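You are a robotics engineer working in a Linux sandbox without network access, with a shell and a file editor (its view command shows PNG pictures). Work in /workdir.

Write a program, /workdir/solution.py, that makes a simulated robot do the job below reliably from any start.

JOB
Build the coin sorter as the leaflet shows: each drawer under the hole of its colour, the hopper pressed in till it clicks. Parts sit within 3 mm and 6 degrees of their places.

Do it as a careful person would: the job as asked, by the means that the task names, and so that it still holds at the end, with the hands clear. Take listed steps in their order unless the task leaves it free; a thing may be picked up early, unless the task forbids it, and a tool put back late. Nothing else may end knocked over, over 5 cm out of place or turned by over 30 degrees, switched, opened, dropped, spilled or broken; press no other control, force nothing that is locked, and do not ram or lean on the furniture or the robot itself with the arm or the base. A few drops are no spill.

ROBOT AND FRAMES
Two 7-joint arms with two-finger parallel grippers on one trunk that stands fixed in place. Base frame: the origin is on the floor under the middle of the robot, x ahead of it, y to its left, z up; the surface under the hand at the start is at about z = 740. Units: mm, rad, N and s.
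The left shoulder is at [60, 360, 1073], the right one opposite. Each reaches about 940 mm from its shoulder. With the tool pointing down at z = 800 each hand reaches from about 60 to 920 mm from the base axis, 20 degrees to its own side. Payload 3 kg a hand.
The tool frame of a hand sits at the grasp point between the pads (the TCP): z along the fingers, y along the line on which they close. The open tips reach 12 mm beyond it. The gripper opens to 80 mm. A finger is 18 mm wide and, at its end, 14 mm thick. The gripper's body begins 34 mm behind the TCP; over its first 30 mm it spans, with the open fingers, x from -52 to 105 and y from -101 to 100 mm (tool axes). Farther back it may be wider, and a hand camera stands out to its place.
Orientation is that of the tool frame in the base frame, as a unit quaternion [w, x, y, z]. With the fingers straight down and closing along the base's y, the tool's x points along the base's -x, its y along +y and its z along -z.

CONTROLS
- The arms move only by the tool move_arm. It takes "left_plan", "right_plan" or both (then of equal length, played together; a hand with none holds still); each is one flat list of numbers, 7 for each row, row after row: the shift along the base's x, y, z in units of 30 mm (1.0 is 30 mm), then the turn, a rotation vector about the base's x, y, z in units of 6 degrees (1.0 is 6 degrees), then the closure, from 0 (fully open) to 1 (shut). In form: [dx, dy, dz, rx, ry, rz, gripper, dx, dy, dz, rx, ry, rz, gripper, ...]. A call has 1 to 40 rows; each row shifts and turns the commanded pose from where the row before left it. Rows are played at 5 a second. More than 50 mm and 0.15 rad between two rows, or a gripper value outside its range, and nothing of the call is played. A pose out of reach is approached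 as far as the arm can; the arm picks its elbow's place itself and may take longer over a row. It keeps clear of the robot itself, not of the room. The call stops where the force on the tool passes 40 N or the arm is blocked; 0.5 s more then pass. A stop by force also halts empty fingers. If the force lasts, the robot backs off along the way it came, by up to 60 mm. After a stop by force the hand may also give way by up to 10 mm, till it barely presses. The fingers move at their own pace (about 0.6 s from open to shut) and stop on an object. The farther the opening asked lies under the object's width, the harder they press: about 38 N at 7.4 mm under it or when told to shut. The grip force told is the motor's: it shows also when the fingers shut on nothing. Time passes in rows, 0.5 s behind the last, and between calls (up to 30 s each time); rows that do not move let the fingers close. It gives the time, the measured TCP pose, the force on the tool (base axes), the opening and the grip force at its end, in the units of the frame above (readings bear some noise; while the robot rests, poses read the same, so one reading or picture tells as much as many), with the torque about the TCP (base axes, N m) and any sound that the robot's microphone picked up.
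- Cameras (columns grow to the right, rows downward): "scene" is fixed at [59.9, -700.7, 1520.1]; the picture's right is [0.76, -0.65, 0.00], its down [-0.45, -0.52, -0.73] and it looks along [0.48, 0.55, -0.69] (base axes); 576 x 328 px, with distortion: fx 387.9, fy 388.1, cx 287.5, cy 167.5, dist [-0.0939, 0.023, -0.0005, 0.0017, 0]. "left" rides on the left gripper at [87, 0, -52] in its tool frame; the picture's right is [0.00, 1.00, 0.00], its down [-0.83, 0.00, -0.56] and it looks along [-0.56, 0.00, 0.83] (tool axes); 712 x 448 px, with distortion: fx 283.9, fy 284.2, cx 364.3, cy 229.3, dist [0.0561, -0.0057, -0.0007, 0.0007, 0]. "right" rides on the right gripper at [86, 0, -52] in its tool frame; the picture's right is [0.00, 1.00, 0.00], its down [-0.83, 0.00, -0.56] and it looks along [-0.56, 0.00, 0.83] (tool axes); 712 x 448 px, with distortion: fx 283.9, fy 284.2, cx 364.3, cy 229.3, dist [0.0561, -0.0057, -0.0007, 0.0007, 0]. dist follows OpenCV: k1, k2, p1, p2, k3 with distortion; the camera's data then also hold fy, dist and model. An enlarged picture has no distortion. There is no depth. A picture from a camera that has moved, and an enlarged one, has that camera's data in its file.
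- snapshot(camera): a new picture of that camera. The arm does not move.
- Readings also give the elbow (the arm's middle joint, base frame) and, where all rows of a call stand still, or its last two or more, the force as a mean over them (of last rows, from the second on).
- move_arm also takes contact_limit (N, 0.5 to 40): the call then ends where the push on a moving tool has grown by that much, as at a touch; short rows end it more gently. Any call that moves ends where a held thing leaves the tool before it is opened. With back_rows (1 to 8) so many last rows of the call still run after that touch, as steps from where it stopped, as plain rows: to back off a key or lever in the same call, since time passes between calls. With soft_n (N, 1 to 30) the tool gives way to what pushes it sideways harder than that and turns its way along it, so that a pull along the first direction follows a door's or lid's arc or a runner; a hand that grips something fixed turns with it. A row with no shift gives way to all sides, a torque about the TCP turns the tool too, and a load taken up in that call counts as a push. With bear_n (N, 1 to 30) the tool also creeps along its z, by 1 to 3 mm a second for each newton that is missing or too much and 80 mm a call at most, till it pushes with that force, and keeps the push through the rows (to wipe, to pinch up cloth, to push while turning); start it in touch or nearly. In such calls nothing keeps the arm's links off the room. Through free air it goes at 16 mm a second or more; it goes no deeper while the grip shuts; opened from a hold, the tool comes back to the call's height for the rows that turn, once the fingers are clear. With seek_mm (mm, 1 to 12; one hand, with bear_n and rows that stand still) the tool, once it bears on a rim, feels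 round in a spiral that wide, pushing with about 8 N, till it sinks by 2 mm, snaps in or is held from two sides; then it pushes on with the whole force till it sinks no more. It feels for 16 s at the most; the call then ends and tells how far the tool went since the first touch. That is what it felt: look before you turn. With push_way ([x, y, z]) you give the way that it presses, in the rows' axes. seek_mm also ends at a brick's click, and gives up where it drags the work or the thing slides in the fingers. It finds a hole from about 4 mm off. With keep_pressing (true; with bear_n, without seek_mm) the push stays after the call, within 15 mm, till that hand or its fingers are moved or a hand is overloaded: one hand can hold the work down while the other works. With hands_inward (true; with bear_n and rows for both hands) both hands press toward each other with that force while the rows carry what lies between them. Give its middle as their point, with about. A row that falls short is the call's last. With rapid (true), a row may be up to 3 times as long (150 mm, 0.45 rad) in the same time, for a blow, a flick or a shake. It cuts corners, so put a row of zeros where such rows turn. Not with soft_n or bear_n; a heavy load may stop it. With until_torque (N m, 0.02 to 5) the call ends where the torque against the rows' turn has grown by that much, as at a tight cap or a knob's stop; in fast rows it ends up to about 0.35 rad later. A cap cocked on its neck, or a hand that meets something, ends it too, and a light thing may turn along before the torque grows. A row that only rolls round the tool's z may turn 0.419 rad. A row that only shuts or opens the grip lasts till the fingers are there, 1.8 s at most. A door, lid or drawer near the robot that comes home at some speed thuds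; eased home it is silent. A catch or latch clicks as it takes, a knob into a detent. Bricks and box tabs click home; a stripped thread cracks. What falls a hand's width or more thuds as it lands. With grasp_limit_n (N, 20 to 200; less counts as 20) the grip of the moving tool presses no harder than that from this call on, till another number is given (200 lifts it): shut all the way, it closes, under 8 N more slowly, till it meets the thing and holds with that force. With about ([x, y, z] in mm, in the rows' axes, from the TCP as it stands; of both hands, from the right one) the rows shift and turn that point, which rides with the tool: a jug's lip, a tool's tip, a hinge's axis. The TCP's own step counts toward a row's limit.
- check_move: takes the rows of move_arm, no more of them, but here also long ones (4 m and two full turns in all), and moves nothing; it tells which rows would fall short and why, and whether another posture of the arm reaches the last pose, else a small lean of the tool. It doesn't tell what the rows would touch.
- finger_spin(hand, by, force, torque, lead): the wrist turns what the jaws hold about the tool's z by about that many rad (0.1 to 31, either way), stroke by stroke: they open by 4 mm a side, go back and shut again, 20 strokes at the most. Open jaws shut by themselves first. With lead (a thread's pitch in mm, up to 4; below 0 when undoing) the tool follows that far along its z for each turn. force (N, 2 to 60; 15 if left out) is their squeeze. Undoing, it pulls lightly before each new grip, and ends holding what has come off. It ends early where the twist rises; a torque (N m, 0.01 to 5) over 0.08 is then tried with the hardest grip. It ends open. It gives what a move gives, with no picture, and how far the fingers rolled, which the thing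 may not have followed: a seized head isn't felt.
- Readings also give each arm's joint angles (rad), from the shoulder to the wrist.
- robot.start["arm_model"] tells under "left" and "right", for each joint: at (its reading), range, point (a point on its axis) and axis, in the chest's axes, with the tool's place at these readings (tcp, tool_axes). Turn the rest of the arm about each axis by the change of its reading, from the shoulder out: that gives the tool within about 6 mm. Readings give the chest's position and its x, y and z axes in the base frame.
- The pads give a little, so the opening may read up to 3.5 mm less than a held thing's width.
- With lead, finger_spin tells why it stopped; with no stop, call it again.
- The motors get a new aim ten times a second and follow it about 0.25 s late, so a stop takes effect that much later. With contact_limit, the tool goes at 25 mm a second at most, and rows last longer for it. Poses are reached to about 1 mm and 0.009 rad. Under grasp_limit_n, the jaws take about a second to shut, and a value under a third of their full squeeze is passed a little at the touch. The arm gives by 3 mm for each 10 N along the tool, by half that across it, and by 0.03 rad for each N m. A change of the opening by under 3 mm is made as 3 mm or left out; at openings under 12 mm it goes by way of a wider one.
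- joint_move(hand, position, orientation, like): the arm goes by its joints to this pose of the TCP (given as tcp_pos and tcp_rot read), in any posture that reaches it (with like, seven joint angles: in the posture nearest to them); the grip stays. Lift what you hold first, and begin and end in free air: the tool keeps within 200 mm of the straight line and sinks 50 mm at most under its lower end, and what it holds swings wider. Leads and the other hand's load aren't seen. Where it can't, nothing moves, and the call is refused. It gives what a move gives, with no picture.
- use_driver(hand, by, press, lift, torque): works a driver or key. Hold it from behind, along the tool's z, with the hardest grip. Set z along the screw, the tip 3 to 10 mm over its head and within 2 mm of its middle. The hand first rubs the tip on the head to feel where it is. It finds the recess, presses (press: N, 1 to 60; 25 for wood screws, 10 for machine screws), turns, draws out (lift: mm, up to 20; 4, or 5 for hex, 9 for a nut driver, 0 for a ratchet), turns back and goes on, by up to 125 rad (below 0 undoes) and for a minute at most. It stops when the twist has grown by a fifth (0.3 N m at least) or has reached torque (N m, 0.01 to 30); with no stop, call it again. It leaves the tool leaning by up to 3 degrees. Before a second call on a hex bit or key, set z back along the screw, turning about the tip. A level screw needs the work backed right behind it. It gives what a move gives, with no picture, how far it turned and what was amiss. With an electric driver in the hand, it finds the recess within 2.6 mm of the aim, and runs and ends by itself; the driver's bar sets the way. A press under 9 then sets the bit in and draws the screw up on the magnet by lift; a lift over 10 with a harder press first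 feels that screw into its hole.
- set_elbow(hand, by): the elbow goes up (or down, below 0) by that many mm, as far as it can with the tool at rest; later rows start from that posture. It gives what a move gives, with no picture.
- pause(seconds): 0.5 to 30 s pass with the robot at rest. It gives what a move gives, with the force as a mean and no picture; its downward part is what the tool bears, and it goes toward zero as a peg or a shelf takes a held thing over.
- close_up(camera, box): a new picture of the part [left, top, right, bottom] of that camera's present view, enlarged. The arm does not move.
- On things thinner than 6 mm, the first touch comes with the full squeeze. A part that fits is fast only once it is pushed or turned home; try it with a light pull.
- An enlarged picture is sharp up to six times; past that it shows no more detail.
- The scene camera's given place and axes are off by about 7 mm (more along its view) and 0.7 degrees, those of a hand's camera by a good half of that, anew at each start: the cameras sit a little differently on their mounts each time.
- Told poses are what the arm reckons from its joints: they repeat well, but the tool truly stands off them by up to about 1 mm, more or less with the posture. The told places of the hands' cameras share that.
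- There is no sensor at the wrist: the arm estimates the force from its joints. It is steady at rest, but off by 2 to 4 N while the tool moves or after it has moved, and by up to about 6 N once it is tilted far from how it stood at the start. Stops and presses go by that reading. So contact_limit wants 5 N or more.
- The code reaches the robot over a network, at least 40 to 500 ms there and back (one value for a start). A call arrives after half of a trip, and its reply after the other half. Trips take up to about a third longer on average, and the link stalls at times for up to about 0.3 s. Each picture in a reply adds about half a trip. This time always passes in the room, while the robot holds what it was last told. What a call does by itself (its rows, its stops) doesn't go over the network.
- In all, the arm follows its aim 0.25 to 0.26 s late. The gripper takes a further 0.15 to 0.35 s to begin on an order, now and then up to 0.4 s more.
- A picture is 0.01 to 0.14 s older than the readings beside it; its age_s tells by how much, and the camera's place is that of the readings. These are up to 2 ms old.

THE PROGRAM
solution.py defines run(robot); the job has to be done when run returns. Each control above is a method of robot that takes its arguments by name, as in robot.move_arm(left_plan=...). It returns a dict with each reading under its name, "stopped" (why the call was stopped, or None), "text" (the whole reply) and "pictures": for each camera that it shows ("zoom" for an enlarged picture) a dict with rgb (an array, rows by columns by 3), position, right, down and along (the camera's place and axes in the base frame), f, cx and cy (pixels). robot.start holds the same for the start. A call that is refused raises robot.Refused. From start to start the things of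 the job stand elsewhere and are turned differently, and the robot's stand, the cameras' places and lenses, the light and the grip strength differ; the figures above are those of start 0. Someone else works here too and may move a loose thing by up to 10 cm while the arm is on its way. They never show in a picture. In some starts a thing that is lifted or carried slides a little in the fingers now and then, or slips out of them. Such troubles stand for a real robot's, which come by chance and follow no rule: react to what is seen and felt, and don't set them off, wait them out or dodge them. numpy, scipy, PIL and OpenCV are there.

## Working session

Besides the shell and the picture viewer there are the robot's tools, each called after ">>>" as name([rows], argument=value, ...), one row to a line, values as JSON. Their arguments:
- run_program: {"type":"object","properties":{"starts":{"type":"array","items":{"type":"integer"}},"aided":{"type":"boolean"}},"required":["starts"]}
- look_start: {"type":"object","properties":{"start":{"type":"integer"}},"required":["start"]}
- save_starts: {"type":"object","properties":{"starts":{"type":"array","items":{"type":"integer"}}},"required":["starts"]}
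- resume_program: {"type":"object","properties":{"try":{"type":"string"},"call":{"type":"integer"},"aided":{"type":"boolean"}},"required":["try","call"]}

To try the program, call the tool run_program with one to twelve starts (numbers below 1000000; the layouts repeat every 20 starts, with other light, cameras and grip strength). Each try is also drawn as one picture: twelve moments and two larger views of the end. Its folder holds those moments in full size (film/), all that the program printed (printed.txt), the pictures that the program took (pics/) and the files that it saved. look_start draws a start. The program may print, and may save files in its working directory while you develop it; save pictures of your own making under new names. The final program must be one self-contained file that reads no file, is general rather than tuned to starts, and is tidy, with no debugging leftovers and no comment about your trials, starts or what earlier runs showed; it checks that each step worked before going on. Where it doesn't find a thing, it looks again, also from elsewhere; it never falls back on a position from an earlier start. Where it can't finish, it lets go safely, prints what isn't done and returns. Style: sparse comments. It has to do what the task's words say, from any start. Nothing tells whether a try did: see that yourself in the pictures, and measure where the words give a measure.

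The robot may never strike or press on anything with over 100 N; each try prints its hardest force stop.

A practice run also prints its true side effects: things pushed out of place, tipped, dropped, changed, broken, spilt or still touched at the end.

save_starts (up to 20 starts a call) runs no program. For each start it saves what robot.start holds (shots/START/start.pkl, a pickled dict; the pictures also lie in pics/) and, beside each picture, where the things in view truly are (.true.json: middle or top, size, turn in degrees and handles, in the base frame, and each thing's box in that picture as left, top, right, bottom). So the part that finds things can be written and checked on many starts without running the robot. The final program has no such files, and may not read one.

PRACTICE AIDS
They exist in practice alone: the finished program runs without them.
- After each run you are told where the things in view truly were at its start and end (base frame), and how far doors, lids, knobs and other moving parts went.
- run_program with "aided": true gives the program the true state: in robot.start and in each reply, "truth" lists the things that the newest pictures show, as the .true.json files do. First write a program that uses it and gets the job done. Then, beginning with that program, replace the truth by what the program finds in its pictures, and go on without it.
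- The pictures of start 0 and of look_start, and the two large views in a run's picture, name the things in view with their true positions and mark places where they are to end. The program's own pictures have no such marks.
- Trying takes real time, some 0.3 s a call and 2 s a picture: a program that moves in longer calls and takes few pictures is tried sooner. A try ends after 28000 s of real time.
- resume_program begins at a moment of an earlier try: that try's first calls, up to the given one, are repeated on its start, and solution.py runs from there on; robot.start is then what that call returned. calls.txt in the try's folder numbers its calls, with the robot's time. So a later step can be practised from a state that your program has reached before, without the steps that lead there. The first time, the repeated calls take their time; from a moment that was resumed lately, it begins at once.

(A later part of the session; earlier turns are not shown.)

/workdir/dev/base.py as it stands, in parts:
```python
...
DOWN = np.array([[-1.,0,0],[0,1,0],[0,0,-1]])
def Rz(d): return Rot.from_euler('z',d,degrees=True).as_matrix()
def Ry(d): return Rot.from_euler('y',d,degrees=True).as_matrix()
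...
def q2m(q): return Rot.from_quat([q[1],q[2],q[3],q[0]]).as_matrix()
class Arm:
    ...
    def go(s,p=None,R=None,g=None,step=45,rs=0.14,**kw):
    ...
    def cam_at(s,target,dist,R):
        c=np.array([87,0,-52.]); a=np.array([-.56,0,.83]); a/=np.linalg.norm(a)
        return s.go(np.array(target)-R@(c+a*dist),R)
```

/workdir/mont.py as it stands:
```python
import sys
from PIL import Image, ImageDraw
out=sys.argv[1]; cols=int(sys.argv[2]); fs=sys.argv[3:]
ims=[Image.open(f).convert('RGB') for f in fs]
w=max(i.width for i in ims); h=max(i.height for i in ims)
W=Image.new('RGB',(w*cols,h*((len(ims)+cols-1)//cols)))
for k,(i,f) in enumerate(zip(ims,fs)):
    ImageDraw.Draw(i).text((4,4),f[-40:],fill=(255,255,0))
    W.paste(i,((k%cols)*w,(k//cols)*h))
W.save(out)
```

View /workdir/m.png

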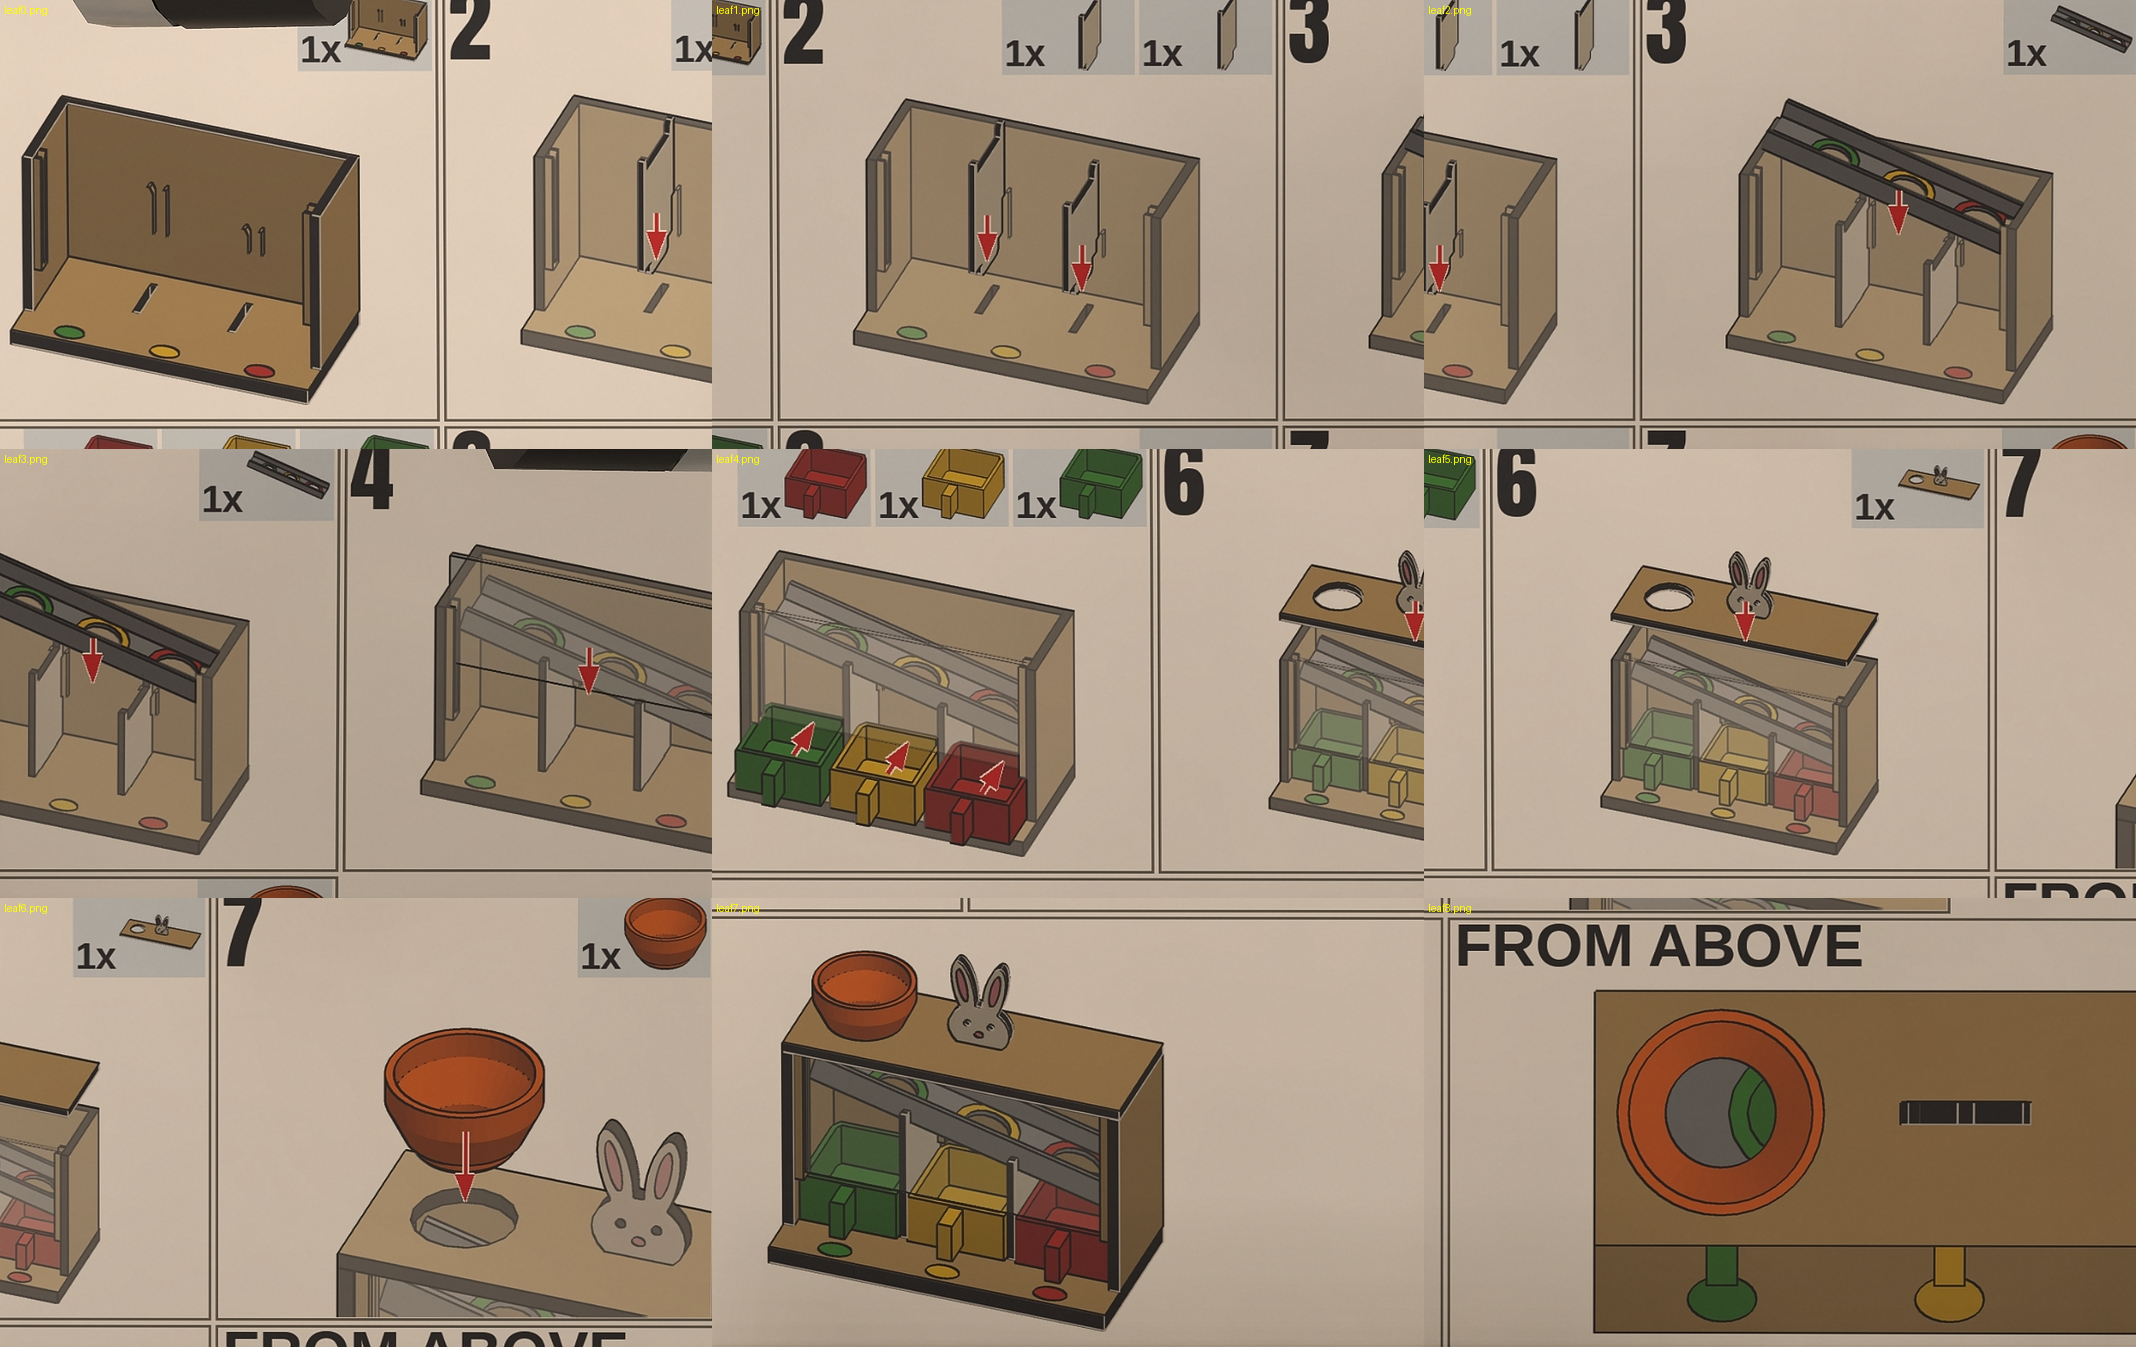

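View /workdir/m2.png

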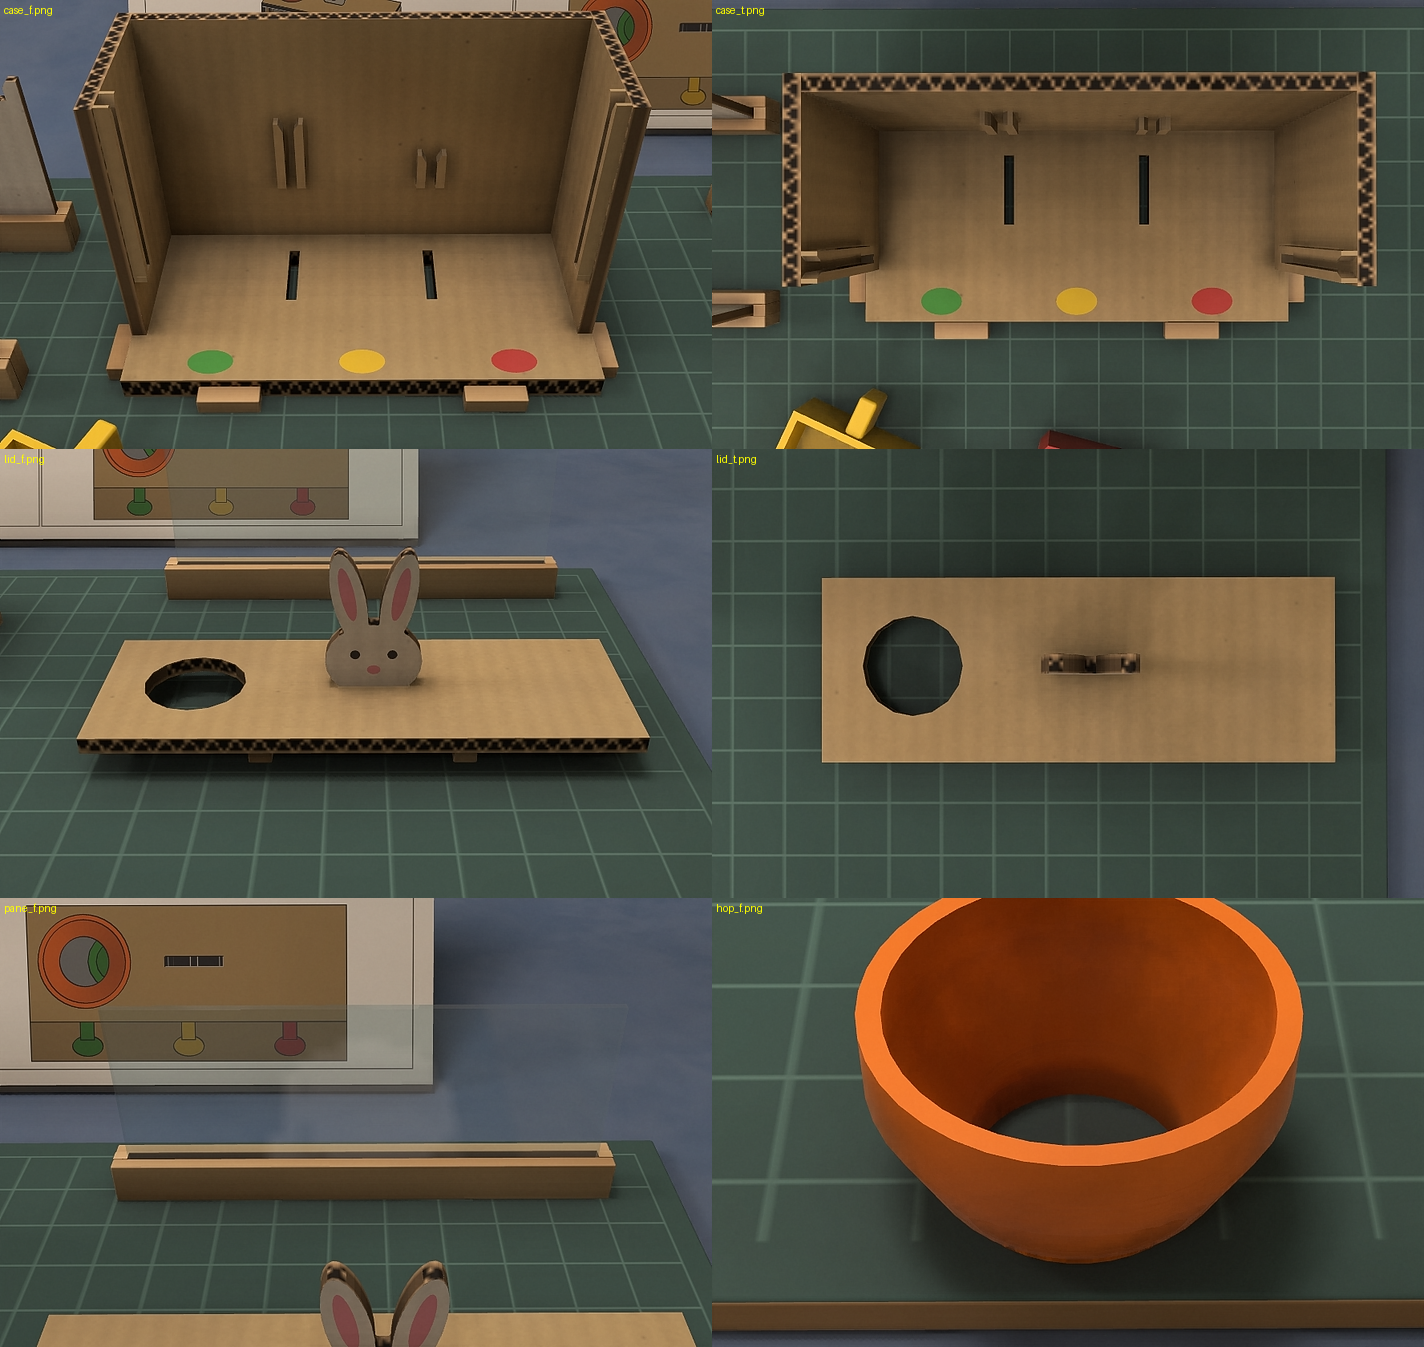

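View /workdir/m3.png

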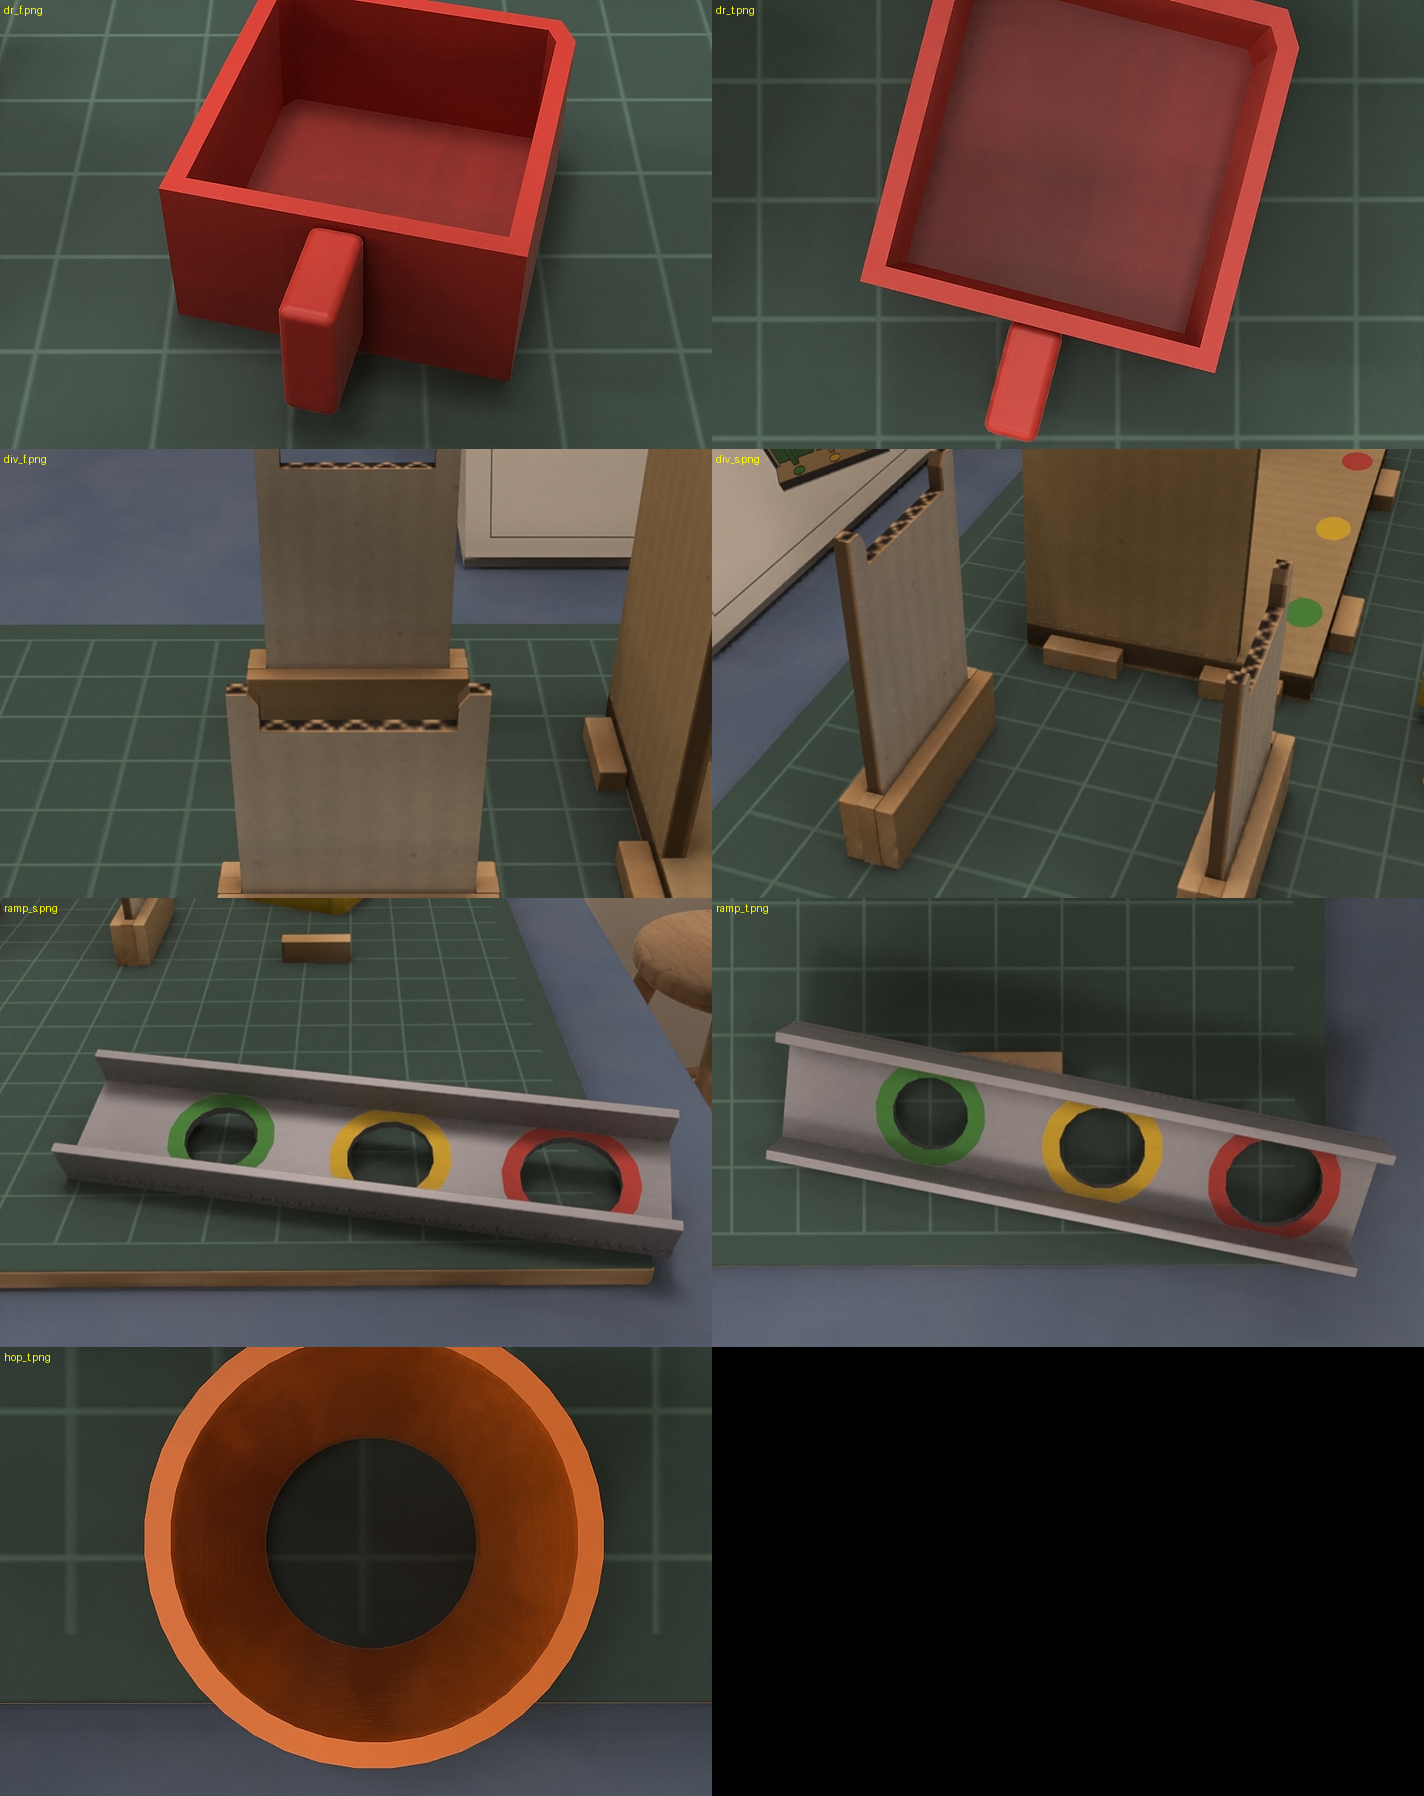

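```bash
cd /workdir; cat >> dev/base.py <<'E'
import json
def proj(pic,P):
    v=np.array(P,float)-pic['position']; x,y,z=v@pic['right'],v@pic['down'],v@pic['along']
    u,w=x/z,y/z; r2=u*u+w*w; k=pic.get('dist',[0,0]); m=1+k[0]*r2+k[1]*r2*r2
    return pic['cx']+pic['f']*u*m, pic['cy']+pic.get('fy',pic['f'])*w*m
def zoom(robot,A,name,c,w,extra=None):
    h=w*448/712
    o=robot.close_up(camera=A.n,box=[int(c[0]-w/2),int(c[1]-h/2),int(c[0]+w/2),int(c[1]+h/2)])
    p=dict(o['pictures']['zoom']); p['hand']=A.n; p['tcp']=A.last[A.n+'_tcp_pos']; p['rot']=A.last[A.n+'_tcp_rot']; p['keys']=[k for k in o]; p['extra']=extra
    pickle.dump(p,open(name+'.pkl','wb'))
    cv2.imwrite(name+'.png',p['rgb'][::-1,::-1,::-1])
def look(robot,A,name,t,d,Rm,w=240,extra=None):
    A.cam_at(t,d,Rm)
    A.last=robot.pause(seconds=0.5)
    zoom(robot,A,name,(364,229),w,extra)
E
cat dev/base.py > solution.py; cat >> solution.py <<'E'
def run(robot):
    R=Arm(robot,'right'); L=Arm(robot,'left')
    L.go([405,400,1082])
    R.go([480,-200,1100],DOWN)
    ex=lambda:(R.last['right_tcp_pos'],R.last['right_tcp_rot'],R.last['right_grip_width'])
    look(robot,L,'g_side',[470,-200,1160],420,Rz(-90)@Ry(-56)@DOWN,330,ex())
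    print(L.last['text'])
    R.go([480,-200,1100],Rz(90)@DOWN)
    look(robot,L,'g_front',[470,-200,1160],420,Rz(-90)@Ry(-56)@DOWN,330,ex())
    zoom(robot,L,'g_front_z',(364,200),120,ex())
    R.go(g=1); R.go()
    zoom(robot,L,'g_front_zc',(364,200),120,ex())
    R.go([480,-200,1100],Rz(45)@DOWN)
    zoom(robot,L,'g_45',(364,229),330,ex())
    R.go([480,-200,1100],DOWN)
    zoom(robot,L,'g_side_z',(364,200),120,ex())
E
```

```text
(no output)
```

>>> run_program(starts=[2])

```text
start 2: the program ran to its end; ended at 26 s after 17 calls; force stops 0; side effects: none; picture: runs/004_start2/film.png
truly, at the start (base frame, mm): tall divider middle [693.0, 116.0, 792.0], turned -90.0 degrees; short divider middle [608.0, 116.0, 784.0], turned -90.0 degrees; coin ramp middle [567.0, 277.0, 754.0], turned -61.0 degrees; front pane middle [713.0, -311.0, 786.0], turned -90.0 degrees; yellow coin drawer middle [484.0, 31.0, 761.0], turned -90.0 degrees; red coin drawer middle [485.0, -49.0, 761.0], turned -90.0 degrees; green coin drawer middle [444.0, -176.0, 761.0], turned 58.0 degrees; sorter lid middle [604.0, -311.0, 782.0], turned -90.0 degrees; coin hopper middle [464.0, -275.0, 762.0], turned -5.0 degrees; sorter case middle [647.0, -49.0, 806.0], turned -90.0 degrees; sorter kit board middle [588.0, -49.0, 753.0], turned -90.0 degrees
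truly, at the end (base frame, mm): tall divider middle [693.0, 116.0, 792.0], turned -90.0 degrees; short divider middle [608.0, 116.0, 784.0], turned -90.0 degrees; coin ramp middle [567.0, 277.0, 754.0], turned -61.0 degrees; front pane middle [713.0, -311.0, 786.0], turned -90.0 degrees; yellow coin drawer middle [484.0, 31.0, 761.0], turned -90.0 degrees; red coin drawer middle [485.0, -49.0, 761.0], turned -90.0 degrees; green coin drawer middle [444.0, -176.0, 761.0], turned 58.0 degrees; sorter lid middle [604.0, -311.0, 782.0], turned -90.0 degrees; coin hopper middle [464.0, -275.0, 762.0], turned -5.0 degrees; sorter case middle [647.0, -49.0, 806.0], turned -90.0 degrees; sorter kit board middle [588.0, -49.0, 753.0], turned -90.0 degrees
time: 9.7
left_tcp_pos: [470.5, 128.5, 1203.1]
left_tcp_rot: [0.333, 0.625, 0.624, -0.331]
left_ft_force: [-0.4, 0.1, 0.5]
left_mean force: [-0.37, 0.1, 0.46]
left_wrist_torque: [0.23, 0.05, 0.06]
left_grip_width: 80.1
left_grasp_force: 0.1
left_joint angles: [1.134, -0.637, -0.74, 2.421, 0.62, 0.864, -1.496]
left_elbow: [51.9, 509.1, 1363.0]
right_tcp_pos: [479.9, -199.9, 1100.3]
right_tcp_rot: [0.0, 0.0, 1.0, 0.0]
right_ft_force: [0.6, -1.2, 0.7]
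right_mean force: [0.58, -1.2, 0.73]
right_wrist_torque: [0.19, 0.06, -0.02]
right_grip_width: 80.1
right_grasp_force: 0.1
right_joint angles: [0.195, -0.323, 0.157, 2.337, 0.054, 1.124, 0.319]
right_elbow: [35.1, -351.9, 1399.0]
chest position: [0.1, 0.1, 1073.0]
chest axes: [[1.0, 0.0, 0.0], [0.0, 1.0, 0.0], [0.0, 0.0, 1.0]]
```

```bash
cd /workdir; cat > gview.py <<'E'
import sys; sys.path.insert(0,'dev')
from base import *
outs=[]
for n,pl in (('g_side','xz'),('g_front','yz'),('g_side_z','xz'),('g_front_z','yz'),('g_front_zc','yz'),('g_45',None)):
    p=pickle.load(open(f'runs/004_start2/{n}.pkl','rb')); t,q,w=p['extra']; R=q2m(q)
    im=p['rgb'][::-1,::-1,::-1].copy(); H,W=im.shape[:2]
    st=20 if '_z' not in n else 10
    if pl:
      for a in range(-140,141,st):
        for z in range(-260,41,st):
            P=np.array([a,0,z]) if pl=='xz' else np.array([0,a,z])
            u,v=proj(p,t+R@P); c=(int(W-1-u),int(H-1-v))
            cv2.circle(im,c,1 if (a%100 or z%100) else 3,(0,0,255) if a==0 or z==0 else (255,0,0),-1)
    cv2.imwrite(f'/tmp/{n}.png',im); outs.append(f'/tmp/{n}.png')
import os; os.system('python3 mont.py m.png 2 '+' '.join(outs))
E
python3 gview.py
```

```text
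(no output)
```

View /workdir/m.png

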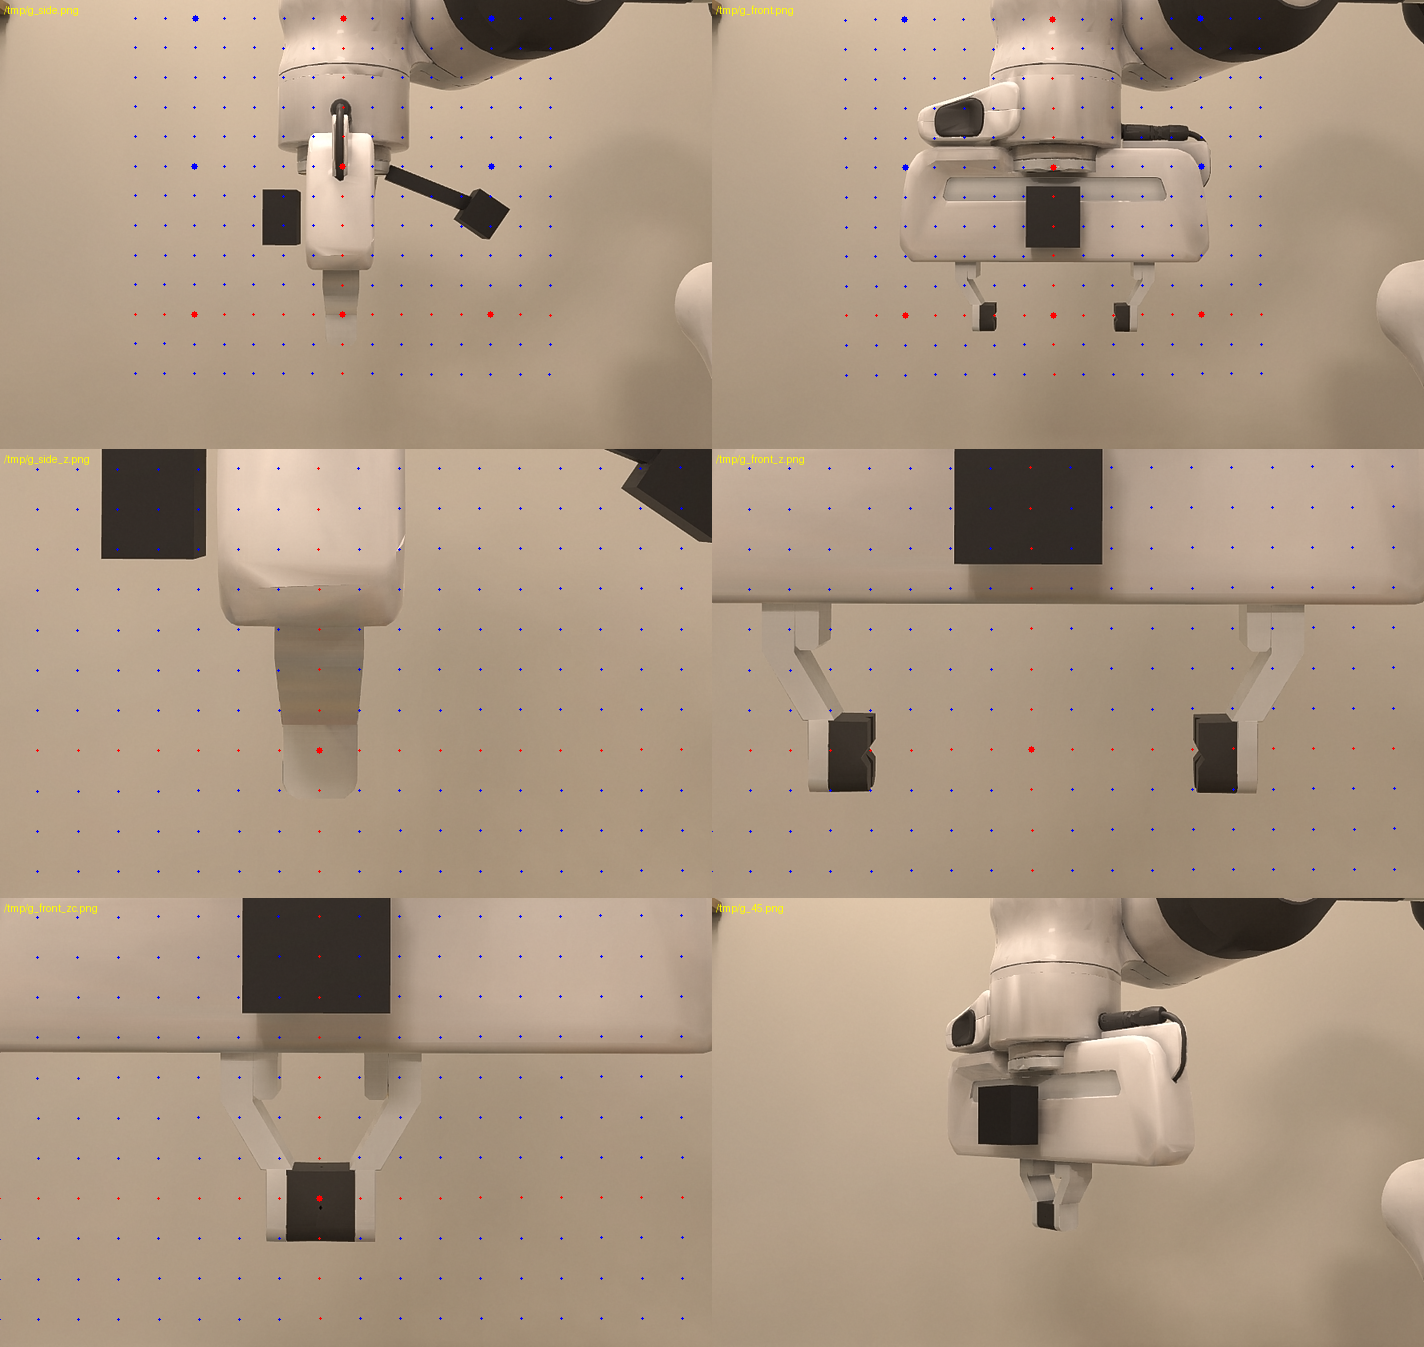

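```bash
cd /workdir; cat dev/base.py > solution.py; cat >> solution.py <<'E'
def run(robot):
    R=Arm(robot,'right'); L=Arm(robot,'left')
    L.go([300,450,1150])
    C=np.array([647,-49,0.])
    def views(A,name,t,lst,w):
        for i,(yaw,tilt,d) in enumerate(lst):
            look(robot,A,f'{name}_{A.n[0]}{i}',t,d,Rz(yaw)@Ry(-tilt)@DOWN,w)
    views(R,'case',C+[0,0,800],[(0,-34,300),(0,-10,280),(0,15,280),(35,5,280),(70,-10,290),(90,-34,300),(140,-34,300),(180,-34,300),(90,-20,300),(-35,-5,290),(-70,-25,300)],290)
    R.go(R=DOWN)
    views(R,'casez',C+[10,45,800],[(0,-20,230),(30,0,230)],190)
    views(R,'groove',C+[-15,85,850],[(0,-34,160),(50,-10,160),(0,10,160)],120)
    views(R,'grooveb',C+[-15,85,790],[(50,0,220)],120)
    views(R,'guide',C+[37,0,805],[(0,0,220),(0,-25,220)],140)
    views(R,'lid',[604,-311,775],[(0,-34,260),(0,15,260),(60,0,260),(-50,0,260)],260)
    views(R,'pane',[713,-311,780],[(0,-34,260),(0,0,260),(60,0,260),(-50,0,260)],260)
    views(R,'hop',[464,-275,762],[(0,-34,220),(0,10,220),(80,25,220)],130)
    views(R,'drawer',[485,-49,761],[(0,-34,220),(0,5,220),(80,20,220),(140,-10,220)],180)
    R.go([400,-100,1100]); R.go([400,-450,1150],DOWN)
    views(L,'case',C+[0,0,800],[(0,-34,300),(0,-10,280),(0,15,280),(-35,5,280),(-70,-10,290),(-90,-34,300),(-140,-34,300),(-180,-34,300),(-90,-20,300),(35,-5,290)],290)
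    views(L,'div',[650,116,790],[(0,-34,260),(0,0,260),(-30,15,260),(-70,10,260)],220)
    views(L,'ramp',[567,277,754],[(29,-34,240),(29,0,240),(-20,0,240),(-61,10,240)],270)
E
```

```text
(no output)
```

>>> run_program(starts=[2], aided=true)

```text
start 2: the program ran to its end; ended at 243 s after 160 calls; force stops 0; side effects: none; picture: runs/005_start2/film.png
truly, at the start (base frame, mm): tall divider middle [693.0, 116.0, 792.0], turned -90.0 degrees; short divider middle [608.0, 116.0, 784.0], turned -90.0 degrees; coin ramp middle [567.0, 277.0, 754.0], turned -61.0 degrees; front pane middle [713.0, -311.0, 786.0], turned -90.0 degrees; yellow coin drawer middle [484.0, 31.0, 761.0], turned -90.0 degrees; red coin drawer middle [485.0, -49.0, 761.0], turned -90.0 degrees; green coin drawer middle [444.0, -176.0, 761.0], turned 58.0 degrees; sorter lid middle [604.0, -311.0, 782.0], turned -90.0 degrees; coin hopper middle [464.0, -275.0, 762.0], turned -5.0 degrees; sorter case middle [647.0, -49.0, 806.0], turned -90.0 degrees; sorter kit board middle [588.0, -49.0, 753.0], turned -90.0 degrees
truly, at the end (base frame, mm): tall divider middle [693.0, 116.0, 792.0], turned -90.0 degrees; short divider middle [608.0, 116.0, 784.0], turned -90.0 degrees; coin ramp middle [567.0, 277.0, 754.0], turned -61.0 degrees; front pane middle [713.0, -311.0, 786.0], turned -90.0 degrees; yellow coin drawer middle [484.0, 31.0, 761.0], turned -90.0 degrees; red coin drawer middle [485.0, -49.0, 761.0], turned -90.0 degrees; green coin drawer middle [444.0, -176.0, 761.0], turned 58.0 degrees; sorter lid middle [604.0, -311.0, 782.0], turned -90.0 degrees; coin hopper middle [464.0, -275.0, 762.0], turned -5.0 degrees; folded red t-shirt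 middle [740.0, 666.0, 771.0], turned -89.0 degrees; folded red t-shirt middle [743.0, 670.0, 750.0], turned -91.0 degrees
```

```bash
cd /workdir/runs/005_start2; python3 ../../mont.py ../../m.png 3 groove_r?.png grooveb_r0.png guide_r?.png pane_r0.png pane_r2.png hop_r2.png
```

```text
(no output)
```

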